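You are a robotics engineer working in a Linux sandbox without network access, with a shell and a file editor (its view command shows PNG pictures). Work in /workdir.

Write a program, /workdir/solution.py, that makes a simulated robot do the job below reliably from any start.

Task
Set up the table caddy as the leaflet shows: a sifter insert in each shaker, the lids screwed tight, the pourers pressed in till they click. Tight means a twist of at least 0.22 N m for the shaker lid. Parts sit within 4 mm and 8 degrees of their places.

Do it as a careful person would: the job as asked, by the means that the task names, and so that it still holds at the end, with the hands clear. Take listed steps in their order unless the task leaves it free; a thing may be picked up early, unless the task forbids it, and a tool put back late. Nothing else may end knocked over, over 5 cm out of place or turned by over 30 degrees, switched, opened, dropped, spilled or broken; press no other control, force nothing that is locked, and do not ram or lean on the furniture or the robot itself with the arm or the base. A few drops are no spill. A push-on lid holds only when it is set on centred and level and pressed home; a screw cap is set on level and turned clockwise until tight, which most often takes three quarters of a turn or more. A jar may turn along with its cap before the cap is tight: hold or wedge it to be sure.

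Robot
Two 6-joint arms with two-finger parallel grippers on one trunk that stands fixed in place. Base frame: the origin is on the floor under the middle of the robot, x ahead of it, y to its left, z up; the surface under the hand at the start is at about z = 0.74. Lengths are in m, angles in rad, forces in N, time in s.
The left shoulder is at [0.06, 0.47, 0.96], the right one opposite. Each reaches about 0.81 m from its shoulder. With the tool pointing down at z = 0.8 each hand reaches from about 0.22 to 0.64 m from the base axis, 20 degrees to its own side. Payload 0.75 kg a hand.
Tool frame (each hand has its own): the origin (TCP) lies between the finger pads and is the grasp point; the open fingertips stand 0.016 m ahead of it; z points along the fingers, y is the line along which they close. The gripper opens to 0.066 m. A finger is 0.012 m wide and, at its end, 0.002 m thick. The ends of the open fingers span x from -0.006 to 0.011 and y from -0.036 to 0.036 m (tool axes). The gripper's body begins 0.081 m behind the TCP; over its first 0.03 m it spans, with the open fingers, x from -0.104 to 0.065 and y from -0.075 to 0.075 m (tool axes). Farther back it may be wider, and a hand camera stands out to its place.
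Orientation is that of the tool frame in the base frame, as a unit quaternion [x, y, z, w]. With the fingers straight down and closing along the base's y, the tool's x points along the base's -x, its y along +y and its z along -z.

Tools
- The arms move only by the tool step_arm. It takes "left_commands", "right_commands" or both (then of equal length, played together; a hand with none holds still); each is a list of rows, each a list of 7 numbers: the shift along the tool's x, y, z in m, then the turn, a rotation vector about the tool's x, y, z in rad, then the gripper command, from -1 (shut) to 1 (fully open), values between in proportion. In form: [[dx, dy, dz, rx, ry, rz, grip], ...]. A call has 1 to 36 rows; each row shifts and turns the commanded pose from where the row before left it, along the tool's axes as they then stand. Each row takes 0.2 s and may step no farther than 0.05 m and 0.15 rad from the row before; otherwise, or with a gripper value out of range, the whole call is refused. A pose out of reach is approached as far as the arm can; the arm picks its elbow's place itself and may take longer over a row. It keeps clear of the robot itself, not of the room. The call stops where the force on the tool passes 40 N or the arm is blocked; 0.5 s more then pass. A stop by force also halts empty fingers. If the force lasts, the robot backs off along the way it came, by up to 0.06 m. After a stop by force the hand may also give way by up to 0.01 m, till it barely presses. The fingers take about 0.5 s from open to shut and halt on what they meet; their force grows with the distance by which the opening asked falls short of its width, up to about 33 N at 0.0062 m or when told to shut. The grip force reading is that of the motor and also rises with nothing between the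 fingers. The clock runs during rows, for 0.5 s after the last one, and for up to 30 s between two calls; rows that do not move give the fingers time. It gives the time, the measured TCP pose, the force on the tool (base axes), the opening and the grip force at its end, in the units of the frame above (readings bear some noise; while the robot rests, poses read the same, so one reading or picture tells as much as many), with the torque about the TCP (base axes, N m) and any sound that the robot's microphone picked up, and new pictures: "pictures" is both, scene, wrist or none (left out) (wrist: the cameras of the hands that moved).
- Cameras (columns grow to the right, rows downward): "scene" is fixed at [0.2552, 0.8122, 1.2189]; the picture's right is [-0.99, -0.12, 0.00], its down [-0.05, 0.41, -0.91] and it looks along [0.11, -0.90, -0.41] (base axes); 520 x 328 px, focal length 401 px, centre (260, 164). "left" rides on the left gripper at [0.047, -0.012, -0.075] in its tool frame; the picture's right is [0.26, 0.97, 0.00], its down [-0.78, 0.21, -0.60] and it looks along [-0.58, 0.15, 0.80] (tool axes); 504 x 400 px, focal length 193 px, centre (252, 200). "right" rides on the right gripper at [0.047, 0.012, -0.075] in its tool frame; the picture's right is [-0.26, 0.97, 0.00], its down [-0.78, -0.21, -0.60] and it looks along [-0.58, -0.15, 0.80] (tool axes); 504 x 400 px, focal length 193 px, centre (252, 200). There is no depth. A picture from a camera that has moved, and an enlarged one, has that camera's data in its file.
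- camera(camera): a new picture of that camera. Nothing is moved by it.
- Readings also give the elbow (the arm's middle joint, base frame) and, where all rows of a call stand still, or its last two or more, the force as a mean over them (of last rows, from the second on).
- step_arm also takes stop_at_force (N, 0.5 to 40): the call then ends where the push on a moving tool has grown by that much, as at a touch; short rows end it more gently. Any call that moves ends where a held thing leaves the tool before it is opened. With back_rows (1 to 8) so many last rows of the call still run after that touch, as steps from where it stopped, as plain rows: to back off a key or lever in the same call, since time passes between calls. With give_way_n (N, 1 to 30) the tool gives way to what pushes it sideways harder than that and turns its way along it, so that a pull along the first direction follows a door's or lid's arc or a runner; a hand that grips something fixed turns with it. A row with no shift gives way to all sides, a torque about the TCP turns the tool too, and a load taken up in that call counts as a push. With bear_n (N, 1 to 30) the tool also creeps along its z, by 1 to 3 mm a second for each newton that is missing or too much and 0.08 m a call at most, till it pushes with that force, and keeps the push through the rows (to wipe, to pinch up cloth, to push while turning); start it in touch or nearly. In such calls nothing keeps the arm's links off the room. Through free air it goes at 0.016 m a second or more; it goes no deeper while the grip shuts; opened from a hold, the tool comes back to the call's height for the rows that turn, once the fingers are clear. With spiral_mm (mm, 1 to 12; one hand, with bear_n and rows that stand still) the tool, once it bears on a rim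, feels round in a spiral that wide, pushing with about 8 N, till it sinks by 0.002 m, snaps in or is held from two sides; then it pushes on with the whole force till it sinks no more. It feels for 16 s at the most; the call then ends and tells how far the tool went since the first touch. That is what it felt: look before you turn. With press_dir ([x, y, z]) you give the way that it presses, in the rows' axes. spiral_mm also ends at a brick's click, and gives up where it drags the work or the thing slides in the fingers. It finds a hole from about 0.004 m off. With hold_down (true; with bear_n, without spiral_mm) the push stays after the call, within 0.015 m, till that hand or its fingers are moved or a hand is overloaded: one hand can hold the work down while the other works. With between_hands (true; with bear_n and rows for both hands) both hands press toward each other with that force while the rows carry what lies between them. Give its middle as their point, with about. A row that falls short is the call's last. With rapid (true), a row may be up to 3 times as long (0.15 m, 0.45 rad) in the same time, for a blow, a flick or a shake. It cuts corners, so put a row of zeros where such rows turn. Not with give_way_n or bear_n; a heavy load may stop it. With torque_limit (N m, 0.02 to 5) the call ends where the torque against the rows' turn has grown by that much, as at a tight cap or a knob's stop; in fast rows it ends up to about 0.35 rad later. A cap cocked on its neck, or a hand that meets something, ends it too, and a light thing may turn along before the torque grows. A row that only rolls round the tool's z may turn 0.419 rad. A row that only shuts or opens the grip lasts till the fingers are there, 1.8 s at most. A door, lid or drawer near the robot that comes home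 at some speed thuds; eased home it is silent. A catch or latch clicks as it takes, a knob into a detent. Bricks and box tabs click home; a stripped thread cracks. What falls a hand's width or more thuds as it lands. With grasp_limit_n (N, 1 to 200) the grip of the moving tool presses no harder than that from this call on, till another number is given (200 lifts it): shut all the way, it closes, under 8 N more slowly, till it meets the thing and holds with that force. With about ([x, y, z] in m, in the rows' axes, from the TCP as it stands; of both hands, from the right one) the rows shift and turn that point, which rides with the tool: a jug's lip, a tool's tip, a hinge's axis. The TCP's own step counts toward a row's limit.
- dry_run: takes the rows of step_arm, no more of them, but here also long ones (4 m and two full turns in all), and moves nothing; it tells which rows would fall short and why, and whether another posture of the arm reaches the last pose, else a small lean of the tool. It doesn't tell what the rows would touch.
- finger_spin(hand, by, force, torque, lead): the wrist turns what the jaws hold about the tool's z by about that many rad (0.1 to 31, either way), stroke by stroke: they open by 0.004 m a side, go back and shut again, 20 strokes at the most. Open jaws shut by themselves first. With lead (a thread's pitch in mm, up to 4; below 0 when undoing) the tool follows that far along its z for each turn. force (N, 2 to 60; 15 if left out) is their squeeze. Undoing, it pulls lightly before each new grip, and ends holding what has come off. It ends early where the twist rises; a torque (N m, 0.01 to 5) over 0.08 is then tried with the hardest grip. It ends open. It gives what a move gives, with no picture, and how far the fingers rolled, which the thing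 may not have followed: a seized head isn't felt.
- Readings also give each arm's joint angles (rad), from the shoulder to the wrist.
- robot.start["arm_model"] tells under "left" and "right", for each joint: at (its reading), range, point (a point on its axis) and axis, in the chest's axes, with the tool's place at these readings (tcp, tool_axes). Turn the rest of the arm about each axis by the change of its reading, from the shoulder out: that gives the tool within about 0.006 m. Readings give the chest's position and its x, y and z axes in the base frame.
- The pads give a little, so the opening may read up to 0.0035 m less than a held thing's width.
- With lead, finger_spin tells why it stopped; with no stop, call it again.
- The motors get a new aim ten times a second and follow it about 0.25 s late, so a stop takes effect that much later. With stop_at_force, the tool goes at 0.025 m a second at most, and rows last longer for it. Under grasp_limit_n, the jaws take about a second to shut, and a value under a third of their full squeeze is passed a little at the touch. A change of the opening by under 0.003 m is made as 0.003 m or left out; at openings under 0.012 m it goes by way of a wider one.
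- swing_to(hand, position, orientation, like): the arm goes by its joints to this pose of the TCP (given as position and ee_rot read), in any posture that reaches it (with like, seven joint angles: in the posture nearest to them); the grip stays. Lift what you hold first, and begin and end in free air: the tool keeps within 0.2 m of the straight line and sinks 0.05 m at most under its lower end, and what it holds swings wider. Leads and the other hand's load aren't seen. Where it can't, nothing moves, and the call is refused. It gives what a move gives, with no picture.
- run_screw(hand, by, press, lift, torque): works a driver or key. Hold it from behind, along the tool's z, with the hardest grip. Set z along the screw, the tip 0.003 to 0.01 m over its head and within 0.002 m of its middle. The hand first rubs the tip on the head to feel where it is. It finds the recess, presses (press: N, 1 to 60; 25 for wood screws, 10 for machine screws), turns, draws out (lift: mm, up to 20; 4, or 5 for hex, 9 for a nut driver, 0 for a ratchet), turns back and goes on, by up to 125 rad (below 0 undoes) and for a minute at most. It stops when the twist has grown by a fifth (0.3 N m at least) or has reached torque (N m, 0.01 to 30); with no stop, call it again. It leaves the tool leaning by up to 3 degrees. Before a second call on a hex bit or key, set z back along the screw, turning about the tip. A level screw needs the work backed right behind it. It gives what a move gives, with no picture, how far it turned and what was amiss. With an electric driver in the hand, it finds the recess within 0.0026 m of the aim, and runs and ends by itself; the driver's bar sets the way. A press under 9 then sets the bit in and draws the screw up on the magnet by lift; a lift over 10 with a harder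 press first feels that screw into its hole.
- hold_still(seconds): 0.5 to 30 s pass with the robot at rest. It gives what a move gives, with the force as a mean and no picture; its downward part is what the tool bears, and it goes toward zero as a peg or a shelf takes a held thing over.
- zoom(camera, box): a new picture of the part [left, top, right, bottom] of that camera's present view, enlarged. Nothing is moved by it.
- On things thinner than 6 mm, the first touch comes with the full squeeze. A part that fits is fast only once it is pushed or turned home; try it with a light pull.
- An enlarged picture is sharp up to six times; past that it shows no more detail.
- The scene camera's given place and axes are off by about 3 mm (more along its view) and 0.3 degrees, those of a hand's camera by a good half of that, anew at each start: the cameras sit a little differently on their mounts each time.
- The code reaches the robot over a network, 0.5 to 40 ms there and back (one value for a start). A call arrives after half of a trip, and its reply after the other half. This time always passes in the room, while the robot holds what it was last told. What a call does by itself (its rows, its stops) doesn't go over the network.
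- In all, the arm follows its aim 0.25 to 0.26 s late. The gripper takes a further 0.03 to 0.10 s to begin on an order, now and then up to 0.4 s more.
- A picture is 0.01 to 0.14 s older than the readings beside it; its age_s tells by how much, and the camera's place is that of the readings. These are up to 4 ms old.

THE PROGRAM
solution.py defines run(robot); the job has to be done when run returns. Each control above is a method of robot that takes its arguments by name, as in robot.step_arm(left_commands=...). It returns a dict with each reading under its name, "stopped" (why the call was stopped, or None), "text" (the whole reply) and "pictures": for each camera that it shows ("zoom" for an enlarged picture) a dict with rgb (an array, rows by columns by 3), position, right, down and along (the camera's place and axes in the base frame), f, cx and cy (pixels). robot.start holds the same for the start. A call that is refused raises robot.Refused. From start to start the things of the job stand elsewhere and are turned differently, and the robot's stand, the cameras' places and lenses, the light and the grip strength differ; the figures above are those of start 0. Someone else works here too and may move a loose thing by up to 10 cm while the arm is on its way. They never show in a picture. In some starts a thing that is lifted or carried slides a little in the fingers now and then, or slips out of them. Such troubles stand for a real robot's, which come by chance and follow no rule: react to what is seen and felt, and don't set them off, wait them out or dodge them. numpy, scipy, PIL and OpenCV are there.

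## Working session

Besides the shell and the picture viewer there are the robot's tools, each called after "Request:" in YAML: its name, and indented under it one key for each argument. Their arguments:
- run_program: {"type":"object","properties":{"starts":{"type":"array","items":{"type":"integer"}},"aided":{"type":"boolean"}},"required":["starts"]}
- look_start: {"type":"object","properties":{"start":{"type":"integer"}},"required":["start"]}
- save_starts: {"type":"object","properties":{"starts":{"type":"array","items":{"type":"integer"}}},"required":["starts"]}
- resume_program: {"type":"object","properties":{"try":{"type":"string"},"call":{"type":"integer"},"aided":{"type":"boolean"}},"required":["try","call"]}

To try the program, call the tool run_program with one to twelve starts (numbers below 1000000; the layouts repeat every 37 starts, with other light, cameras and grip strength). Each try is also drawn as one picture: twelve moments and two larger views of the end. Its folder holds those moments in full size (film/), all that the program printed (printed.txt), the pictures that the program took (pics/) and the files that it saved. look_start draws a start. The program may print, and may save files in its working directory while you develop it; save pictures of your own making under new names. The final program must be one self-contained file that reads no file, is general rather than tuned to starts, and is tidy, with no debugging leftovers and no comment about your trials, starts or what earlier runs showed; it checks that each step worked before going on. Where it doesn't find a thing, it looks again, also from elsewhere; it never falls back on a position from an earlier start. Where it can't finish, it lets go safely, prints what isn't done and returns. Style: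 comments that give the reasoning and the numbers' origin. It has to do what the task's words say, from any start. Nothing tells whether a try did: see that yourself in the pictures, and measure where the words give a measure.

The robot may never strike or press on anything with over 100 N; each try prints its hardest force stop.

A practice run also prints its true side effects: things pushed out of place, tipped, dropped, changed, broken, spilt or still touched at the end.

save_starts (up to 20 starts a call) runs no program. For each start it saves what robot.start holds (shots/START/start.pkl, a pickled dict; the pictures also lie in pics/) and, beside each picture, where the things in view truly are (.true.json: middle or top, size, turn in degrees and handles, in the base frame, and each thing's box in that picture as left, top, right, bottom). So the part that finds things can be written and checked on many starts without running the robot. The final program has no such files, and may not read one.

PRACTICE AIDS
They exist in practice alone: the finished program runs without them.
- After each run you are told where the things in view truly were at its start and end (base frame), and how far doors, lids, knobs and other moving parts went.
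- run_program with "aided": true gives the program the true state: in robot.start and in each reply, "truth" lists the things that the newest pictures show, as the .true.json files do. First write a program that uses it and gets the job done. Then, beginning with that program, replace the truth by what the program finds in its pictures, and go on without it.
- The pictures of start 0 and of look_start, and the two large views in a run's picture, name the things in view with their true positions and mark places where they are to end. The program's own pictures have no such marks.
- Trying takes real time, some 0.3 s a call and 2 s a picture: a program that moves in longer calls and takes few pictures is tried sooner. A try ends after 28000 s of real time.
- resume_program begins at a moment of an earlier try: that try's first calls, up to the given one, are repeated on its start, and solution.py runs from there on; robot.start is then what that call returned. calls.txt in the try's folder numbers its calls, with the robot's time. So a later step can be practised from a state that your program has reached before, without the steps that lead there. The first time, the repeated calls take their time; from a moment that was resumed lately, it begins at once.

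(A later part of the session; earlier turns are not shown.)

```bash
cd /workdir; cat src/50_*.py src/30_*.py
```

```text
# ---------------------------------------------------------------- the parts' shapes
# A shape is a list of short edge pieces. Its frame lies in the middle of its foot, z up.
# Measures are in mm here, taken from close pictures of the parts.

def ring(radius, count=20):
    a = np.arange(count) * 2 * np.pi / count
    return np.c_[np.cos(a), np.sin(a)] * radius * 2 / (1 + np.cos(np.pi / count))


def square(half, corner):
    """A square with rounded corners."""
    return np.array([(half - corner) * np.sqrt(2) * compass((k + 0.5) * np.pi / 2)[:2]
                     + corner * compass((k + j / 2) * np.pi / 2)[:2] for k in range(4) for j in range(3)])


def edge(a, b, normal, outward, paint, weight, beyond=None):
    """Pieces of about 9 mm. A face's edge shows while the face does; the edge between two
    faces of a round wall (`beyond` is the second) shows where it is the wall's outline."""
    count = max(1, int(round(norm(b - a) / 9)))
    return [(a + (b - a) * (k + 0.5) / count, unit(b - a), normal, outward,
             np.zeros(3) if beyond is None else beyond, paint, weight * norm(b - a) / count)
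            for k in range(count)]


def face(corners, paint, weight=1.0, hole=False):
    """A flat face or a mark on one; its corners go anticlockwise seen from outside."""
    corners = np.array(corners, float)
    following = np.roll(corners, -1, 0)
    normal = unit(np.cross(corners, following).sum(0))
    return sum((edge(a, b, normal, np.cross(unit(b - a), normal) * (-1 if hole else 1), paint, weight)
                for a, b in zip(corners, following)), [])


def level(outline, z):
    return np.c_[outline, np.full(len(outline), z)]


def wall(low, high, paint, weight=1.0, rims=(True, True)):
    """The wall between two outlines."""
    along = unit(np.roll(low, -1, 0) - low)
    normals = unit(np.cross(along, high - low))
    pieces = []
    for k, n in enumerate(normals):
        j, rise = (k + 1) % len(low), np.cross(n, along[k])
        pieces += edge(low[k], high[k], n, unit(n + normals[k - 1]), paint, weight, normals[k - 1])
        if rims[0]:
            pieces += edge(low[k], low[j], n, -rise, paint, weight)
        if rims[1]:
            pieces += edge(high[k], high[j], n, rise, paint, weight)
    return pieces


def block(outline, z0, z1, paint, top=None, weight=1.0):
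    low, high = level(outline, z0), level(outline, z1)
    return (wall(low, high, paint, weight, (True, False)) + face(high, top or paint, weight)
            + face(low[::-1], paint, weight))


def marks(left, right, low, high, distance, sides, paint, weight):
    """The same oblong mark on several upright sides, the first of them facing along y."""
    corners = np.array([[distance, left, low], [distance, right, low], [distance, right, high], [distance, left, high]])
    return sum((face(corners @ rot_z(np.pi / 2 + 2 * np.pi * k / sides).T, paint, weight) for k in range(sides)), [])


def tube(radius, z0, z1, paint, weight=1.0, rims=(False, False), count=20):
    return wall(level(ring(radius, count), z0), level(ring(radius, count), z1), paint, weight, rims)


def disc(radius, z, paint, weight=1.0, hole=False, at=(0, 0), count=20):
    return face(level(ring(radius, count) + at, z), paint, weight, hole)


def skyline(radius, z, paint, weight=1.0):
    """The top rim of a round wall, where it is the part's outline."""
    corners = level(ring(radius), z)
    return sum((edge(a, b, n, unit(n + UP), paint, weight, UP) for a, b in zip(corners, np.roll(corners, -1, 0))
                for n in [np.cross(unit(b - a), UP)]), [])


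def bottle_edges(label, contents, label_z, inner, filled, neck_z, height, neck, bore):
    return (marks(-15.3, 15.3, label_z - 8.1, label_z + 8.1, 22.6, 4, label, 2.0)
            + block(square(inner, 3.5), 3, filled, contents, weight=0.7)
            + tube(neck, neck_z, height, "glass", 0.3)
            + disc(neck, height, "glass", 0.3) + disc(bore, height, "glass", 0.3, True))


def insert_edges():
    return (tube(18, 7, 12.2, "white", 0.3, (True, False)) + disc(18.2, 12.5, "white", 0.5) + skyline(18.1, 12.6, "white")
            + disc(2.4, 12.5, "black", 4.0, count=6)
            + tube(14.7, 0, 3, "white", 0.4, (True, False)) + face(level(ring(15), 0)[::-1], "white", 0.5))


def lid_edges():
    return (tube(22.5, 0.5, 19, "black", 1.0, (True, False)) + disc(22.3, 19.6, "lid top")
            + face(level(ring(22.5), 0.5)[::-1], "black"))


def pot_edges():
    return (tube(15, 0, 42.5, "mirror", 0.5, (True, False)) + disc(14.8, 43, "steel")
            + face(level(ring(14.8), 0)[::-1], "mirror")
            + tube(11, 46, 61, "picks", 1.0, (True, True), 12))


SHEET = np.array([(28, 1), (-28, 1), (-28, -1), (28, -1)])


def card_edges():
    """The sheet above its holder, its red band, and the stem and the bar of its number."""
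    return (wall(level(SHEET, 15), level(SHEET, 100), "mirror", 0.7, (False, False)) + face(level(SHEET, 100), "paper", 0.5)
            + marks(-28, 28, 93.2, 100, 1, 2, "red", 1.0)
            + marks(3.3, 11.5, 29.5, 72, 1, 2, "red", 1.0) + marks(-15.5, 15.5, 37, 43.5, 1, 2, "red", 1.0))


def pourer_edges():
    """Its spout bends towards x."""
    knee, tip = level(ring(3.3, 8), 47), level(ring(2.5, 8) + (8.5, 0), 62.5)
    return (tube(12.3, 18.4, 26.5, "black", 1.0, (True, False)) + disc(12, 27.5, "black")
            + disc(7.8, 30.2, "steel", count=12)
            + wall(level(ring(4.3, 8), 33), knee, "mirror", 0.5, (False, False))
            + wall(knee, tip, "mirror", 0.5, (False, False)) + face(tip, "mirror"))


def caddy_edges():
    """The rim of its top and of each pocket."""
    def oblong(x, y, length, width):
        return level((np.array([(-1, -1), (1, -1), (1, 1), (-1, 1)]) * (length / 2, width / 2) + (x, y)) * 1000, 0)
    return face(oblong(0, 0, *CADDY_SIZE), "rim", 0.5) + sum((face(oblong(*p), "wood", hole=True) for p in PLACES.values()), [])


def on_leaflet(left, right, low, high):
    """An oblong on the leaflet, which leans back by 30 degrees; x points away from its reader."""
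    return np.array([(v / 2, -u, v * 0.866) for u, v in [(left, low), (right, low), (right, high), (left, high)]])


def leaflet_edges():
    """The sheet, and its dark plan of the caddy."""
    return face(on_leaflet(-212, 212, 3, 303), "paper", 0.3)[::3] + face(on_leaflet(38, 162, 15, 83), "brown")[::2]


# Each paint as close pictures show it: its hue in degrees (the heading of the first two
# `tones`), how widely that strays, the least and the most saturation, and whether it is darker
# (-1) or lighter (1) than what lies beside it. Glare pales a colour and the board tinges it.
PAINTS = {
    "red": (19, 0.2, 0.3, 3, -1), "flakes": (48, 0.25, 0.15, 3, 0), "red oil": (25, 0.3, 0.08, 3, 0),
    "green": (110, 0.16, 0.25, 3, -1), "oregano": (101, 0.16, 0.1, 3, 0), "olive": (90, 0.1, 0.08, 3, 0),
    "yellow": (77, 0.1, 0.42, 3, -1), "cheese": (80, 0.16, 0.06, 0.5, 0),
    "blue": (228, 0.16, 0.12, 3, -1), "salt": (76, 0.16, -0.15, 0.17, 0),
    "purple": (-27, 0.3, 0.12, 3, -1), "vinegar": (70, 0.16, -0.1, 0.4, 0),
    "white": (76, 0.16, -0.15, 0.16, 1), "black": (76, 0.16, -0.15, 0.6, -1),
    "lid top": (76, 0.16, -0.15, 0.17, 0), "steel": (70, 0.16, -0.15, 0.2, 1),
    "mirror": (70, 0.16, -0.15, 0.7, 0), "picks": (66, 0.1, 0.1, 0.7, 0),
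    "paper": (65, 0.16, -0.15, 0.25, 0), "glass": (90, 0.16, -0.3, 0.6, 0),
    "brown": (42, 0.25, 0.05, 3, -1), "wood": (42, 0.25, 0.05, 3, 1), "rim": (42, 0.25, 0.05, 3, 0),
}


def paint_table(paints):
    hue, *rest = np.float32([PAINTS[p] for p in paints]).T
    return np.array([np.cos(np.radians(hue)), np.sin(np.radians(hue)), *rest])


def likeness(colours, c, s, strays, least, most):
    """From 0 to 1: how well colours match a paint, whose hue has this cosine and sine."""
    along = colours[..., 0] * c + colours[..., 1] * s
    across = (colours[..., 1] * c - colours[..., 0] * s) / (0.035 + strays * abs(along))
    return np.clip(np.minimum(along - least, most - along) * 10 + 0.5, 0, 1) * np.exp(-0.5 * across ** 2)


class Shape:
    def __init__(self, pieces):
        points, along, normal, outward, beyond, paints, weight = zip(*pieces)
        self.along, self.normal, self.outward, self.beyond = np.float32([along, normal, outward, beyond])
        self.points, self.weight = np.float32(points) / 1000, np.float32(weight) / 1000
        self.paints = np.array(paints)
        self.looks, self.tone = np.split(paint_table(paints), [5])
        self.tone = self.tone[0]
        self.outline = self.beyond.any(1)
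        self.middle = (self.points.min(0) + self.points.max(0)) / 2

    def squeezed(self, way, share):
        twin = copy.copy(self)
        twin.points = np.float32(self.points - np.outer(self.points @ way, way) * (1 - share))
        return twin

    def showing(self, eyes):
        """How plainly each piece shows from these places (n, 3) in the shape's frame."""
        facing = eyes @ self.normal.T - (self.points * self.normal).sum(1)
        turns_away = facing * (eyes @ self.beyond.T - (self.points * self.beyond).sum(1)) < 0
        facing /= norm(eyes - self.middle)[:, None]
        return np.where(self.outline, turns_away, np.clip((facing - 0.1) * 2.5, 0, 1))

    def evidence(self, view, poses, straddle):
        """For each pose, the summed match of the pieces that show, and their summed weight.

        A piece matches where its paint lies `straddle` m inside it and another colour outside."""
        local = np.float32(inv(view.T)) @ poses
        weight = self.showing(-np.einsum("kji,kj->ki", local[:, :3, :3], local[:, :3, 3])) * self.weight
        shown = np.flatnonzero(weight)
        k, n = np.divmod(shown, len(self.weight))
        ends = []  # pixels as complex numbers
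        for s in (0, straddle):
            points = np.vstack([(self.points + np.float32(s) * self.outward).T, np.ones_like(self.weight)])
            x, y, z = ((local[:, axis] @ points).take(shown) for axis in range(3))
            ends.append((x + 1j * y) * (np.float32(view.f) / np.maximum(z, 1e-4)) + complex(*view.centre))
        across = ends[1] - ends[0]
        across *= np.maximum(1.7 / (abs(across) + 1e-6), 1)  # a picture blurs an edge over 3 pixels
        sides = [uv.view(np.float32).reshape(-1, 2) for uv in (ends[0] - across, ends[0] + across)]
        weight = weight.take(shown) * sample(view.free, sides[0], True) * sample(view.free, sides[1], True)
        inside, outside = map(view.colours, sides)
        step, tone = inside - outside, self.tone[n]
        contrast = np.hypot(step[:, 0], step[:, 1]) + np.where(tone, tone * step[:, 2], abs(step[:, 2]))
        match = likeness(inside, *self.looks.take(n, 1)) * np.clip(contrast * 4 - 0.15, 0, 1)
        return np.bincount(k, weight * match, len(poses)), np.bincount(k, weight, len(poses))

    def match(self, views, poses, straddle, count=8):
        """From 0 to 1: how well the sharpest few views show this shape at each pose."""
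        middles, poses = poses[:, :3, :3] @ self.middle + poses[:, :3, 3], np.float32(poses)
        cells, cell_of = np.unique(np.round(middles / 0.015) @ [1, 1j, 1e-3], return_index=True, return_inverse=True)[1:]
        best = sharpest(views, middles[cells], count)
        good, seen = np.zeros(len(poses)), np.full(len(poses), 0.15 * self.weight.sum())
        batch = 200000 // len(self.weight)
        for view, chosen in zip(views, best):
            used = np.flatnonzero(chosen[cell_of])
            for k in range(0, len(used), batch):
                some = used[k:k + batch]
                a, b = self.evidence(view, poses[some], straddle)
                good[some] += a
                seen[some] += b
        return good / seen

    def snap(self, view, T, reach):
        """Finds the pieces within `reach` m. Returns them, their pixels, normals and the pixels' size."""
        size, R = view.pixel_size(apply(T, self.middle)), T[:3, :3].T
        n = (self.showing(apply(inv(T), view.eye)[None])[0] > 0.3) & view.sees(apply(T, self.points))
        n &= self.paints != "picks"  # they have no sharp outline
        if reach > 0.0015:
            n &= self.paints != "glass"  # too faint to be told from other edges nearby
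        if not n.any():
            return np.zeros((0, 3)), np.zeros((0, 2)), np.zeros((0, 2)), size
        uv, normal, strength = view.snap(apply(T, self.points[n]), self.outward[n] @ R, self.along[n] @ R,
                                         max(reach / size, 1.5), self.tone[n])
        ok = strength > 0.04
        return self.points[n][ok], uv[ok], normal[ok], size

    def fit(self, views, T, sigma, reaches=(0.003, 0.002, 0.001)):
        return fit_edges([(self, T, v) for v in views], apply(T, self.middle), sigma, reaches) @ T


def fit_edges(members, middle, sigma, reaches=(0.003, 0.002, 0.001), x=np.zeros(6)):
    """The one move that lays the edges of all members (shape, pose, view) on their pictures'.

    sigma tells how far they may shift and turn about `middle`; reaches, how far to look in each round."""
    def move(x):
        return nudged(pose(middle), x) @ pose(-middle)

    def residual(x):
        M = move(x)
        return np.concatenate([((v.project(apply(M @ T, p)) - uv) * normal).sum(1) * size
                               for (_, T, v), (p, uv, normal, size) in zip(members, edges)])

    for reach in reaches:
        edges = [shape.snap(v, move(x) @ T, reach) for shape, T, v in members]
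        x = robust_fit(residual, sigma, reach / 2, x)[0]
    return move(x)
# ---------------------------------------------------------------- pictures

def camera_pose(picture):
    u, _, v = np.linalg.svd(np.array([picture["right"], picture["down"], picture["along"]]).T)
    return pose(picture["position"], u @ v)


# The corners of one finger in tool axes, y counted from its pad, as the hand cameras show it.
FINGER = np.array([[x * s, y, z] for s in (1, -1) for x, y, z in
                   [(0.007, 0, 0.016), (0.007, 0.004, 0.016), (0.018, 0.002, -0.056),
                    (0.016, 0.036, -0.05)]])


FINGER_MOUNT = np.array([[x * s, y, z] for s in (1, -1) for x, y, z in
                         [(0.019, 0.003, -0.056), (0.019, 0.003, -0.07), (0.02, 0.018, -0.047),
                          (0.02, 0.05, -0.047), (0.02, 0.05, -0.07)]])


def sample(image, uv, nearest=False):
    """The image's values at pixel places (..., 2); zero outside."""
    n = uv.size // 2
    flat = np.zeros((-(-max(n, 1) // 1024) * 1024, 2), np.float32)  # remap wants short rows
    flat[:n] = uv.reshape(-1, 2)
    out = cv2.remap(image, flat.reshape(-1, 1024, 2), None,
                    cv2.INTER_NEAREST if nearest else cv2.INTER_LINEAR)
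    return out.reshape(len(flat), -1)[:n].reshape(uv.shape[:-1] + image.shape[2:])


def tones(rgb):
    """Red over green, green over blue and lightness, all as logarithms: a surface keeps the
    first two, and a step keeps all three, in bright and in dim light."""
    c = np.log(rgb.astype(np.float32) + 8)
    return c @ np.array([[1, 0, 1 / 3], [-1, 1, 1 / 3], [0, -1, 1 / 3]], np.float32)


def colour_cast(pictures):
    """Most of the room is grey, so the commonest colour in a camera's pictures is its cast."""
    c = np.vstack([tones(cv2.blur(rgb, (5, 5))[::4, ::4]).reshape(-1, 3) for rgb in pictures])
    c = c[(c[:, 2] > 4.2) & (c[:, 2] < 5.4), :2]
    cast = np.median(c, 0)
    for _ in range(5):
        cast = c[norm(c - cast) < 0.08].mean(0)
    return np.r_[cast, 0].astype(np.float32)


class View:
    """A picture with its camera. `free` is 0 where the camera's own fingers are."""

    def __init__(self, picture, kin=None, reply=None):
        self.rgb = cv2.GaussianBlur(np.asarray(picture["rgb"], np.uint8), (0, 0), 0.6)  # less grain
        self.small = tones(cv2.pyrDown(cv2.pyrDown(self.rgb)))
        self.f = picture["f"]
        self.centre = np.array([picture["cx"], picture["cy"]]) - 0.5  # pixel middles are whole
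        self.given = self.T = camera_pose(picture)
        self.kin = kin
        self.free = np.ones(self.rgb.shape[:2], np.uint8)
        if kin:
            self.joints = kin.read_joints(reply)
            self.T = self.true_pose()
            self.mask_fingers(reply[kin.name + "_finger_gap"])

    def copy(self):
        twin = copy.copy(self)
        twin.free = self.free.copy()
        return twin

    def true_pose(self, errors=None):
        return self.kin.correction(self.joints, errors) @ self.given @ self.kin.remount(errors)

    def mask_fingers(self, gap):
        camera = self.kin.mount @ self.kin.remount()
        for side in (1, -1):
            for part in (FINGER, FINGER_MOUNT):
                uv = self.project((part + [0, gap / 2, 0]) * [1, side, 1], camera)
                hull = cv2.convexHull(np.clip(uv, -3e4, 3e4).astype(np.int32))
                cv2.fillConvexPoly(self.free, hull, 0)
        margin = 2 * int(0.02 * self.f) + 1  # 2 mm at the fingertips, for the mount's error
        self.free = cv2.erode(self.free, np.ones((margin, margin), np.uint8))

    @property
    def eye(self):
        return self.T[:3, 3]

    def project(self, points, T=None):
        T = self.T if T is None else T
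        X = (points - T[:3, 3]) @ T[:3, :3]
        return self.f * X[..., :2] / np.maximum(X[..., 2:], 1e-4) + self.centre

    def rays(self, uv):
        xy = (np.asarray(uv, float) - self.centre) / self.f
        return np.concatenate([xy, np.ones_like(xy[..., :1])], -1) @ self.T[:3, :3].T

    def on_level(self, uv, z):
        d = self.rays(uv)
        return self.eye + d * (z - self.eye[2]) / np.minimum(d[..., 2:], -1e-3)

    def sees(self, points):
        return sample(self.free, self.project(points), True) > 0

    def pixel_size(self, point):
        return max((point - self.eye) @ self.T[:3, 2], 0.02) / self.f

    def colours(self, uv):
        return tones(sample(self.rgb, uv)) - self.kin.cast

    def snap(self, points, outward, along, reach, tone=0, towards=None):
        """Looks for each model edge within `reach` pixels across it.

        tone tells whether its inside is darker (-1) or lighter (1); or `towards` is the way
        that the colour steps going outward. With neither, any step counts.
        Returns the pixels found, the edges' normals there and the steps' strengths."""
        uv = self.project(points)
        t = unit(self.project(points + 1e-3 * along) - uv)
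        n = np.stack([t[:, 1], -t[:, 0]], 1)
        n *= np.sign(((self.project(points + 1e-3 * outward) - uv) * n).sum(1))[:, None]
        pitch = max(0.5, reach / 10)
        s = span(reach + 3 * pitch, pitch)
        line = uv[:, None] + n[:, None] * s[:, None]
        rgb = sum(np.float32(sample(self.rgb, line + k * pitch * t[:, None])) for k in (-2, 0, 2)) / 3
        d, plain = (c[:, 4:] + c[:, 3:-1] - c[:, 1:-3] - c[:, :-4] for c in (tones(rgb), rgb))
        if towards is None:
            tone = np.reshape(tone, (-1, 1))
            step = (norm(d[..., :2]) + np.where(tone, -tone * d[..., 2], abs(d[..., 2]))) / 2
        else:
            step = d @ towards / 2
        s = s[2:-2]
        k = (step * np.exp(-0.5 * (s / reach) ** 2))[:, 1:-1].argmax(1) + 1
        strength = step[np.arange(len(k)), k]
        # Logarithms draw a blurred edge towards its dark side, so the plain values place it.
        plain = (plain * plain[np.arange(len(k)), k][:, None]).sum(-1)
        k = np.where(abs(s - s[k][:, None]) < 1.2 + pitch, plain, -1)[:, 1:-1].argmax(1) + 1
        a, b, c = (plain[np.arange(len(k)), k + j] for j in (-1, 0, 1))
        offset = s[k] + pitch * np.clip((a - c) / np.minimum(2 * (a - 2 * b + c), -1e-6), -1, 1)
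        clear = sample(self.free, line[:, ::3], True).min(1) > 0
        return uv + n * offset[:, None], n, strength * clear


def sharpest(views, points, count):
    """For each view and point: whether it is among the few that show the point largest."""
    size = np.array([v.sees(points) * v.f / norm(points - v.eye) for v in views])
    limit = np.sort(size, 0)[-min(count, len(views))]
    return (size >= np.maximum(limit, 0.3 * size.max(0))) & (size > 0)
```

```bash
cd /workdir; cat src/62_*.py src/63_*.py src/64_*.py
```

```text
# ---------------------------------------------------------------- the hand and its grasps
PAD = 0.012  # the pads grip best this far ahead of the TCP
STAND_OFF = 0.075  # the hand looks at a part from this far back along its fingers


def wire_box(x, y, z, step=0.016):
    """Points along the edges of a box."""
    axes = [np.linspace(a, b, int((b - a) / step) + 2) for a, b in (x, y, z)]
    points = grid(*axes)
    return points[sum(np.isin(points[:, k], axes[k][[0, -1]]) for k in range(3)) > 1]


# Rail, camera, the housing opposite and the wrist, in tool axes, from pictures of the gripper.
HAND_BODY = np.vstack([wire_box((-0.024, 0.024), (-0.079, 0.079), (-0.09, -0.056)),
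                       wire_box((0.035, 0.068), (-0.026, 0.026), (-0.10, -0.064)),
                       wire_box((-0.108, -0.03), (-0.028, 0.028), (-0.146, -0.086), 0.025),
                       wire_box((-0.033, 0.033), (-0.033, 0.033), (-0.23, -0.11), 0.04)])
FOREARM_BODY = np.array([(x, y, z) for x in np.arange(-0.27, 0, 0.03) for y in (-0.04, 0, 0.04) for z in (-0.07, 0.04)])


def hand_points(gap):
    """The hand as points. A finger widens and thickens from its tip to its root."""
    z = np.array([0.016, 0.010, 0.003, -0.005, -0.014, -0.024, -0.036, -0.05])
    half, thick = 0.0068 + 0.19 * (0.016 - z), 0.0025 + 0.53 * (0.016 - z)
    return np.vstack([np.c_[half * a, side * (gap / 2 + thick * b), z] for side in (1, -1)
                      for a, b in ((-1, 0), (1, 0), (-0.85, 1), (0, 1), (0.85, 1))] + [HAND_BODY])


def body_points(kind):
    """A part as points, a centimetre or two apart."""
    return np.vstack([np.linspace(*np.split(s, 2), int(np.ptp(s[:, 2]) / 0.015) + 2).reshape(-1, 3) for s in kind.solids])


def backed(T, by):
    """Tool poses drawn back along the fingers."""
    return T @ pose(-UP * by)


def grasp(z, yaw, lean):
    """The tool in a part's frame: its pads level with each other at height z, its fingers leaning."""
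    return backed(pose(UP * z, tool_axes(yaw, lean, yaw)), PAD)


def pierces(kind, points):
    """Whether any of each set of points (..., n, 3), in the part's frame, lies within the part."""
    hit = False
    for solid in kind.solids:
        outline = solid[:len(solid) // 2]
        normals = np.cross(unit(np.roll(outline, -1, 0) - outline), UP)
        inside = (points @ normals.T - (outline * normals).sum(1)).max(-1) < 0.001
        hit = hit | (inside & (points[..., 2] > solid[0, 2] - 0.003) & (points[..., 2] < solid[-1, 2] + 0.003)).any(-1)
    return hit


class Grasps:
    """The ways to hold one kind of part. `poses` has a row for each, with all its equal turns.

    bands: (height of the pads, width there, headings, cost)."""

    def __init__(self, kind, bands, most_lean):
        turns = [pose(R=R) for R in (turned(2 * np.pi, round(2 * np.pi / kind.period)) if kind.period else turned(2 * np.pi, 24))]
        poses, self.width, self.cost = [], [], []
        for z, width, yaws, cost in bands:
            for yaw, lean in itertools.product(yaws, span(most_lean, 0.15)):
                # The insert's flange is only just thicker than the fingertips' corners reach down.
                G = grasp(z + (0.006 * abs(np.sin(lean)) if kind is INSERT else 0), yaw, lean)
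                if not pierces(kind, np.array([apply(backed(G, b), hand_points(width + 0.004)) for b in (0, 0.02)])).any():
                    poses.append(turns @ G)
                    self.width.append(width)
                    # A slight lean with the camera beneath gives the best view.
                    self.cost.append(cost + 0.8 * abs(lean - 0.25) + 0.3 * (lean < 0))
        self.poses, self.width, self.cost = np.array(poses), np.array(self.width), np.array(self.cost)
        # At a seat, a hand that leans far sees little, and its camera comes close to the neighbours.
        self.seat_cost = 10 * np.maximum(np.arccos(-self.poses[:, 0, 2, 2].clip(-1, 1)) - 0.6, 0)


def bottle_grasps(kind, heights, neck_z, neck):
    """By two sides, by two cut corners, or by the neck. Low grips are only for moving it about."""
    return Grasps(kind, [(z, 0.045, [0], cost) for z, cost in heights]
                  + [(z, 0.0566, [np.pi / 4], cost + 1.5) for z, cost in heights]
                  + [(neck_z, neck, np.arange(4) * np.pi / 8, 1.5)], 2.7)


GRASPS = {
    **dict.fromkeys(SHAKERS, bottle_grasps(SHAKERS[0], [(0.044, 0), (0.032, 0.3), (0.016, 0.8)], 0.071, 0.038)),
    **dict.fromkeys(CRUETS, bottle_grasps(CRUETS[0], [(0.073, 0), (0.056, 0.2), (0.038, 0.4), (0.018, 1)], 0.113, 0.0244)),
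    INSERT: Grasps(INSERT, [(0.009, 0.036, [0], 0)], 1.5),
    LID: Grasps(LID, [(0.012, 0.046, [0], 0)], 1.5),
    POT: Grasps(POT, [(0.035, 0.03, [0], 0), (0.018, 0.03, [0], 0.5)], 2.7),
    CARD: Grasps(CARD, [(0.075, 0.002, [0], 0)], 1.2),
    POURER: Grasps(POURER, [(0.024, 0.0242, np.arange(24) * np.pi / 12, 0)], 1.35),
}


def opening_for(width):
    return np.clip(width + 0.014, 0.026, FULL_GAP)


def grips(kind, width, gap):
    """Whether this gap is right for a grip. The pads give by 3.5 mm, a pourer's rubber by 9 mm more."""
    return max(width - (0.012 if kind is POURER else 0.0045), NO_GAP) < gap < width + 0.003


# What it costs to keep none, one, ... or all of the MARGINS.
CRAMPED = np.array([np.inf, 4.0, 1.5, 0.5, 0.0])
# Within EASE of its range's end a joint costs more and more: a stretched arm is soft and
# inexact, and a straight wrist makes the two rolls whirl.
EASE, STRAIN = np.array([0.2, 0.15, 0.6, 0.6, 0.4, 0.35]), np.array([2, 2, 4, 2, 3, 3])


def strain(arm, poses):
    q = arm.inverse(poses) - arm.errors[:6]
    slack = np.nan_to_num(np.minimum(q - JOINT_LOW, JOINT_HIGH - q), nan=-1)
    return np.where((slack > 0).all(-1), np.clip(1 - slack / EASE, 0, 1) ** 2 @ STRAIN, np.inf)


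def effort(arm, heights, poses, gap, backs=(0,)):
    """The cost of having the tool at each pose, and at these distances back from it."""
    cost = np.maximum(strain(arm, poses), strain(arm, backed(poses, backs[-1])))
    kept = np.full(len(poses), len(MARGINS)) * np.isfinite(cost)
    for back in backs:
        k = np.flatnonzero(kept)
        kept[k] = np.minimum(kept[k], heights.room(backed(poses[k], back), hand_points(gap), 0.002))
    k = np.flatnonzero(kept)
    kept[k] = np.minimum(kept[k], heights.room(arm.links(arm.inverse(poses[k]))[0], FOREARM_BODY, 0.005))
    return cost + CRAMPED[kept]


def grasp_efforts(arms, heights, kind, poses, usable=True, backs=(0, 0.02, 0.045, STAND_OFF)):
    """The cost for each pose of a part, arm, grasp and turn of that grasp."""
    grasps = GRASPS[kind]
    cost = np.full((len(poses), len(arms)) + grasps.poses.shape[:2], np.inf, np.float32)
    usable = np.broadcast_to(usable, cost.shape[1:3])
    for a, arm in enumerate(arms):
        for width in np.unique(grasps.width):
            g = np.flatnonzero((grasps.width == width) & usable[a])
            for k in range(0, len(poses) if len(g) else 0, 16):
                tools = poses[k:k + 16, None, None] @ grasps.poses[g]
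                some = np.full(tools.shape[:3], np.inf)
                down = tools[..., 2, 2] < 0.1
                some[down] = effort(arm, heights, tools[down], opening_for(width), backs)
                cost[k:k + 16, a, g] = some
    return cost


def cheapest(cost):
    """Of each grasp's turns: the least cost, and which turn has it."""
    return cost.min(-1), cost.argmin(-1)
# ---------------------------------------------------------------- ways through the air
# What a second of travel costs beyond itself while it keeps none, one, ... or all of the MARGINS.
RISK = np.array([300, 40, 12, 3, 0])
# A joint's change counts as this many seconds for each rad, at the speed of Arm.travel.
PACE = np.array([2.7, 2.5, 2.0, 1.0, 1.3, 1.3])


def side_pose(arm, x, y, z, yaw=0.0, lean=0.0, towards=0.0):
    """A pose of the right hand, y counted outward; for the left hand, its mirror image."""
    return pose([x, -arm.side * y, z], tool_axes(arm.side * yaw, lean, arm.side * towards))


def route(arm, heights, start, goal, body):
    """The poses to travel through, each with the speed on the way to it. They are chosen from
    poses above the two ends; a stretched arm can only rise if it also draws in."""
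    poses = [start, goal, side_pose(arm, 0.36, 0.25, 1.1)]
    for T in (start, goal):
        inward = unit((arm.shoulder - T[:3, 3]) * [1, 1, 0])
        poses += [shifted(T, rise * (UP + k * inward)) for rise in (0.035, 0.08, 0.14, 0.21) for k in (0, 0.6, 1.4)]
    poses = np.array(poses)
    poses = poses[np.isfinite(strain(arm, poses)) | (np.arange(len(poses)) < 2)]
    q = arm.inverse(poses)
    cost = norm((q[:, None] - q) * PACE) + 0.8  # each call ends with a pause
    risks = {}
    while True:  # only the stretches of the best way so far are checked
        before, way = dijkstra(cost, indices=1, return_predecessors=True)[1], [0]
        while way[-1] != 1:
            way.append(before[way[-1]])
        stretches = list(zip(way, way[1:]))
        if all(s in risks for s in stretches):
            return [(poses[j], 0.4 if risks[i, j] else 1.0) for i, j in stretches]
        for i, j in set(stretches) - set(risks):
            forearms, tools = arm.links(np.linspace(q[i], q[j], int(10 * cost[i, j]))[1:-1])
            kept = np.minimum(heights.room(tools, body, 0.015), heights.room(forearms, FOREARM_BODY, 0.015))
            risks[i, j] = risks[j, i] = RISK[kept].mean() * (cost[i, j] - 0.8)
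            cost[i, j] = cost[j, i] = cost[i, j] + risks[i, j]


def viewpoints(arms, heights, target, count, distance=0.2):
    """A few (arm, tool pose) from which a place shows clear of things and fingers, from different sides."""
    ray = unit(np.array([-0.15, 0, 1]))  # in tool axes: in the upper half of the picture
    R = np.array([tool_axes(towards + turn, lean, towards) for towards in np.arange(12) * np.pi / 6
                  for lean in (0.1, 0.35, 0.65) for turn in (0, 0.8, -0.8, 1.6, -1.6, np.pi)] * 3)
    far = np.repeat(distance * np.array([0.8, 1.1, 1.5]), len(R) // 3)
    looks = R @ ray
    sight = target - looks[:, None] * np.linspace(0.035, far, 20).T[..., None]
    blocked = (heights.plain[heights.cells(sight[..., 0], sight[..., 1])] > sight[..., 2]).any(1)
    poses = np.array([pose(target - looks * far[:, None] - R @ arm.mount[:3, 3], R) for arm in arms])
    cost = np.array([effort(arm, heights, T, FULL_GAP, (-0.03, 0)) for arm, T in zip(arms, poses)])
    cost += 8 * blocked + 2 * far / distance
    chosen = []
    while len(chosen) < count and np.isfinite(cost.min()):
        a, k = np.unravel_index(cost.argmin(), cost.shape)
        chosen.append((arms[a], poses[a, k]))
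        cost += 6 * np.exp(-(norm(looks - looks[k]) / 0.5) ** 2)
        cost[a] -= 0.5  # a change of arms takes time
    return sorted(chosen, key=lambda c: c[0].name)
# ---------------------------------------------------------------- planning
REGRASP = 4.0  # the cost of setting a part down on its way, to take it again
LID_OPENING = 0.056  # the lid is 0.046 wide


def free_spots(heights, radius, count):
    """Places on the board with nothing within a radius: roomy ones, and spread all over it."""
    clear = (abs(heights.plain - BOARD_Z) < 0.001).reshape(MAP_SHAPE)
    room = cv2.distanceTransform(clear.astype(np.uint8), cv2.DIST_L2, 5) * MAP_STEP
    places = level(MAP_CORNER + (np.argwhere(room > radius) + 0.5) * MAP_STEP, BOARD_Z)
    room, apart, spots = room[room > radius], np.full(len(places), 0.1), []
    while len(spots) < count and apart.max(initial=0) > 0.03:
        spots.append(places[(apart * np.minimum(room, 0.07) * (apart > 0.03)).argmax()])
        apart = np.minimum(apart, norm(places - spots[-1]))
    return np.array(spots).reshape(-1, 3)


def put_downs(world, heights, kind, stance=None):
    """Poses in which a part can wait, upright unless a stance is given. Small parts can also wait on
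    the caddy, which often takes up all the room that both hands reach."""
    pockets = [world.caddy @ pose([*PLACES[k.name][:2], -POCKET_DEPTH]) for k in CRUETS if world.is_free(k.name)]
    upright, more = stance is None, []
    if kind is CARD and upright:  # from corner to corner of a pocket, leaning on its rim
        poses = [T @ pose(R=R @ rot_z(np.pi / 4) @ rot_x(0.19)) for T in pockets for R in turned(2 * np.pi, 4)]
        return np.reshape(poses, (-1, 4, 4))
    if kind is POURER and upright:
        poses = [T @ pose(R=R) for k, T in world.holders if k is POURER for R in turned(2 * np.pi, 12)
                 if all(norm(p.pose[:3, 3] - T[:3, 3]) > 0.015 for p in world.of(POURER))]
        return np.reshape(poses, (-1, 4, 4))
    if kind is POT and upright:
        more = pockets
    if kind in (LID, INSERT) and upright:  # where the walls between the pockets meet the back wall
        more = [world.caddy @ pose([x, 0.06, 0]) for x in (-0.07, 0, 0.07)]
    stance = turned(kind.period or 1, 4 if kind.period else 1) if upright else stance
    spots = free_spots(heights, norm(kind.hull[:, :2]).max() + 0.005, 20 if kind.period else 40)
    poses = np.vstack([resting(kind, R, spots) for R in stance])
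    poses = poses[[past_edge(world.board, BOARD_SIZE, apply(T, kind.hull)).max() < -0.006 for T in poses]]
    more = np.reshape(more, (-1, 4, 4))
    return np.vstack([poses[heights.room(poses, body_points(kind), -0.002) > 1],
                      more[heights.room(more, body_points(kind), -POCKET_DEPTH - 0.002) > 1]])


class Leg:
    """One carry: this arm takes the part by a grasp and brings it to a seat, or to a pose on the board."""

    def __init__(self, cost, part, arm, hold, width, goal, seat=None):
        self.cost, self.part, self.arm, self.hold, self.width = cost, part, arm, hold, width
        self.goal, self.seat = goal, seat


class Planner:
    """Finds the cheapest way for a part to a seat, with up to two stops on the way."""

    def __init__(self, world, arms):
        self.world, self.arms, self.known = world, arms, {}

    def remember(self, key, compute):
            self.known[key] = compute()

    def taking(self, part):
        def compute():
            heights = self.world.heights(part, *(part.seat.under if part.seat else []))
            cost, turn = cheapest(grasp_efforts(self.arms, heights, part.kind, part.pose[None])[0])
            grasps = GRASPS[part.kind]
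            tools = part.pose @ grasps.poses[np.arange(len(grasps.cost)), turn]
            for T in part.failed:  # try another way than one that went wrong
                cost = cost + 3 * np.exp(-norm(tools[..., :3, :3] - T[:3, :3]).sum(-1))
            lever = norm((backed(tools, -PAD)[..., :3, 3] - part.middle)[..., :2])
            return cost + grasps.cost + 8 * (lever > 0.047), turn  # a cruet that lies would pivot about its neck
        return self.remember(part, compute)

    def seat_efforts(self, seat, heights, turn=np.eye(4)):
        """The hand needs room at the seat, and also while the part is tipped on its way in."""
        cost = grasp_efforts(self.arms, heights, seat.kind, (seat.pose @ turn)[None])[0]
        for a, arm in enumerate(self.arms):
            T = tipped(seat, arm, rise=-EASING[seat.kind][3]) @ turn
            cost[a] = np.maximum(cost[a], grasp_efforts([arm], heights, seat.kind, T[None], backs=(0,))[0, 0])
        return cost + GRASPS[seat.kind].seat_cost[:, None]

    def seating(self, seat, *others):
        """With `others`, as it will be once those seats are filled."""
        def compute():
            extra = [Part(s.kind, s.pose) for s in others]
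            self.world.parts += extra
            heights = self.world.heights(*seat.under)
            del self.world.parts[len(self.world.parts) - len(extra):]
            return cheapest(self.seat_efforts(seat, heights))
        return self.remember((seat, others), compute)

    def least(self, seat, *others):
        return (self.seating(seat, *others)[0] + GRASPS[seat.kind].cost).min()

    def stops(self, part, seats):
        """Poses to set a part down at, the seat of each if any, and their grasps' costs and turns."""
        kind, lying = part.kind, bool(abs(part.pose[2, 2]) < 0.3)
        rolled = bool(lying and kind.period == np.pi / 2 and abs(part.pose[2, :2]).min() > 0.4)

        def compute():
            heights, poses = self.world.heights(), []
            # A lying part may first have to be turned round, to be taken from its top end.
            for stance in [None] + lying * [[R @ rot_z(np.pi / 4 * rolled) for R in tilted(np.pi / 2, 12)]]:
                poses += list(put_downs(self.world, heights, kind, stance))
            stops, cost = [(T, None) for T in poses], grasp_efforts(self.arms, heights, kind, np.reshape(poses, (-1, 4, 4)))
            for seat in seats if kind is POURER else []:  # it can wait loosely in any cruet, turned any way
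                heights, turns = self.world.heights(*seat.under), [pose(R=R) for R in turned(2 * np.pi, 12)]
                stops += [(seat.pose @ turn, seat) for turn in turns]
                cost = np.vstack([cost, [self.seat_efforts(seat, heights, turn) for turn in turns]])
            return stops, *cheapest(cost)
        return self.remember((id(GRASPS[kind]), lying, rolled), compute)

    def first_leg(self, part, seat, seats):
        """The first carry of the best way, with the whole way's cost; None if there is none."""
        grasps = GRASPS[part.kind]
        take, take_turn = self.taking(part)
        put, put_turn = self.seating(seat)

        def leg(costs, turns, goal, to):
            a, g = np.unravel_index(costs.argmin(), costs.shape)
            hold = grasps.poses[g, take_turn[a, g]]
            # The part's frame is turned by one of its equal turns, so that the hold stays the same.
            return Leg(costs[a, g], part, self.arms[a], hold, grasps.width[g],
                       goal @ grasps.poses[g, turns[a, g]] @ inv(hold), to)

        best = leg(take + put, put_turn, seat.pose, seat)
        if best.cost > REGRASP + 1 and np.isfinite(take.min() + put.min()):
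            stops, cost, turn = self.stops(part, seats)
            if stops:
                onward = (cost + grasps.cost + put).min((1, 2)) + REGRASP
                if ((take + cost).min((1, 2)) + onward).min() > 3 * REGRASP:
                    onward = np.minimum(onward, (cost + grasps.cost + (cost + onward[:, None, None]).min(0)).min((1, 2)) + REGRASP)
                total = take + cost + onward[:, None, None]
                k = total.min((1, 2)).argmin()
                best = min(best, leg(total[k], turn[k], *stops[k]), key=lambda leg: leg.cost)
        return best if np.isfinite(best.cost) else None

    def next_leg(self, pairs):
        """Of these (part, seat) pairs, the one to go on with: a cheap one, and before all one whose
        seat would be hard to get at once the others are filled."""
        seats = list(dict.fromkeys(seat for _, seat in pairs))
        empty = [s for s in seats if s.occupant is None]
        legs = []
        for part, seat in pairs:
            leg = self.first_leg(part, seat, empty) if seat.occupant in (None, part) else None
            if leg:
                now, last = self.least(seat), self.least(seat, *(s for s in empty if s is not seat))
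                legs.append((min(leg.cost, 8) - 2 * min(last - now, 8) - 20 * bool(part.seat), leg))
        return min(legs, key=lambda pair: pair[0], default=(0, None))[1]


# How a part is eased in: it is tipped, its lowest point dips into the mouth, slides to the
# mouth's wall, which centres it, and then it is set upright. The numbers are the distance of
# that point from the axis, the angle, how far inside the wall it dips, how deep, how far it is
# pushed past the wall, and how deep it is set upright. A lid goes over its neck, so its lowest
# point starts outside. A shaker rocks in its pocket, so its neck gives way to an insert.
EASING = {**dict.fromkeys(SHAKERS, (0.030, 0.15, 0.003, 0.003, 0.002, 0.006)),
          **dict.fromkeys(CRUETS, (0.030, 0.12, 0.003, 0.003, 0.002, 0.006)),
          POT: (0.015, 0.2, 0.003, 0.003, 0.002, 0.006), INSERT: (0.015, 0.27, 0.0035, 0.0035, 0.004, 0.004),
          LID: (0.020, 0.2, -0.002, 0.006, 0.0015, 0.009), CARD: (0.028, 0.25, 0.006, 0.008, 0.002, 0.008),
          POURER: (0.008, 0.15, 0.002, 0.002, 0.001, 0.005)}


def low_side(seat, arm):
    """A part is tipped towards the shoulder, since a soft arm that presses down drifts the other
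    way; a bottle over its nearest corner, the card over its nearer end."""
    mouth = seat.mouth
    turn = heading(arm.shoulder - mouth[:3, 3]) - heading(mouth[:, 0])
    if seat.kind.period == np.pi / 2:
        turn -= wrap(turn - np.pi / 4, np.pi / 2)
    elif seat.kind is CARD:
        turn -= wrap(turn, np.pi)
    return compass(heading(mouth[:, 0]) + turn)


def tipped(seat, arm, share=1.0, slide=0.0, rise=0.0, mouth=None):
    """The part's pose over its seat, tipped by a share of its angle, then slid and raised."""
    reach, angle = EASING[seat.kind][:2]
    mouth, side = seat.mouth if mouth is None else mouth, low_side(seat, arm)
    low = mouth[:3, 3] + side * reach
    return pose(low + side * slide + UP * rise, rot(np.cross(UP, side) * angle * share)) @ pose(-low) @ mouth


def twist_plan(world, arms, lid):
    """The arm and the run of tool poses, clockwise from above, for the strokes that turn a lid.
    A long run needs few strokes, and an upright hand turns by its wrist alone."""
    heights, best = world.heights(lid, *lid.seat.under), (np.inf, None, None)
    for arm, holds in itertools.product(arms, GRASPS[LID].poses[:, ::-1]):
        tools = lid.pose @ holds
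        cost = effort(arm, heights, tools, LID_OPENING)
        cost[~(norm(arm.inverse(tools) - arm.inverse(np.roll(tools, 1, 0))) < 1)] = np.inf  # the wrist's range ends there
        entry = effort(arm, heights, tools, LID_OPENING, (0.02, 0.045, STAND_OFF))
        for first, count in itertools.product(range(len(tools)), range(3, 11)):
            run = (first + np.arange(count)) % len(tools)
            total = cost[run].max() + entry[run].max() / 2 + 16 / (count - 1) + 2 * (1 + tools[0, 2, 2]) + holds[0, 2, 0] / 2
            if total < best[0]:
                best = total, arm, holds[run]
    return best[1:]


def seats_cost(world, arms, caddy):
    """What the empty seats will cost, each in its turn, with the caddy at this pose."""
    model, costs = World(world.board, caddy), []
    model.leaflet = world.leaflet
    for seats, real_seats in zip(model.steps, world.steps):
        costs += [Planner(model, arms).least(seat) for seat, real in zip(seats, real_seats) if not real.filled]
        for seat in seats:
            model.parts.append(Part(seat.kind, seat.pose))
            model.parts[-1].seat = seat
    return np.minimum(costs, 30)


def wall_grasp(world, arms, shift):
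    """The cost, arm, tool pose and width for sliding the caddy by a wall between two empty pockets.
    The pull should pass near its middle, or it turns."""
    heights, best = world.heights(caddy_top=-POCKET_DEPTH), (np.inf, None, None, 0)
    for one, other in itertools.combinations([k.name for k in SHAKERS + CRUETS if world.is_free(k.name)], 2):
        a, b = (apply(world.caddy, [*PLACES[name][:2], -0.009]) for name in (one, other))
        if norm(b - a) < 0.075:
            tools = np.array([pose((a + b) / 2) @ grasp(0, heading(b - a) + side * np.pi / 2, lean)
                              for side in (1, -1) for lean in span(0.6, 0.15)])
            lever = abs(np.cross((a + b) / 2 - world.caddy[:3, 3], unit(shift))[2])
            for arm in arms:
                cost = 60 * lever + 3 * (1 + tools[:, 2, 2]) + np.maximum(
                    *(effort(arm, heights, pose(by) @ tools, 0.04, (0, 0.03, STAND_OFF)) for by in (0 * shift, shift)))
                best = min(best, (cost.min(), arm, tools[cost.argmin()], norm(b - a) - PLACES[one][2]), key=lambda g: g[0])
    return best


def slide_plan(world, arms):
    """At the board's far edge some seats are out of easy reach. Returns the shift that helps most,
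    and the grasp for it; or None. The caddy stays within 0.038 m of where it stood."""
    now = seats_cost(world, arms, world.caddy)
    if now.max(initial=0) < 6:
        return None
    heights, best, plan = world.heights(caddy_top=BOARD_Z - CADDY_Z), now.sum() - 4, None
    foot = level(rectangle(0, 0, *CADDY_SIZE, 0.008)[0][:, :2], BOARD_Z - CADDY_Z + 0.003)
    for far, way in grid([0.025, 0.038], np.pi + span(1.2, 0.4)):
        shift = (world.first_caddy - world.caddy)[:3, 3] + far * compass(way)
        path = pose(np.outer(np.linspace(0.2, 1, 9), shift)) @ world.caddy
        if norm(shift) > 0.012 and heights.room(path, foot).min() > 0:
            cost, *hold = wall_grasp(world, arms, shift)
            if np.isfinite(cost):
                cost = cost / 2 + seats_cost(world, arms, path[-1]).sum()
                if cost < best:
                    best, plan = cost, (shift, *hold)
    return plan
```

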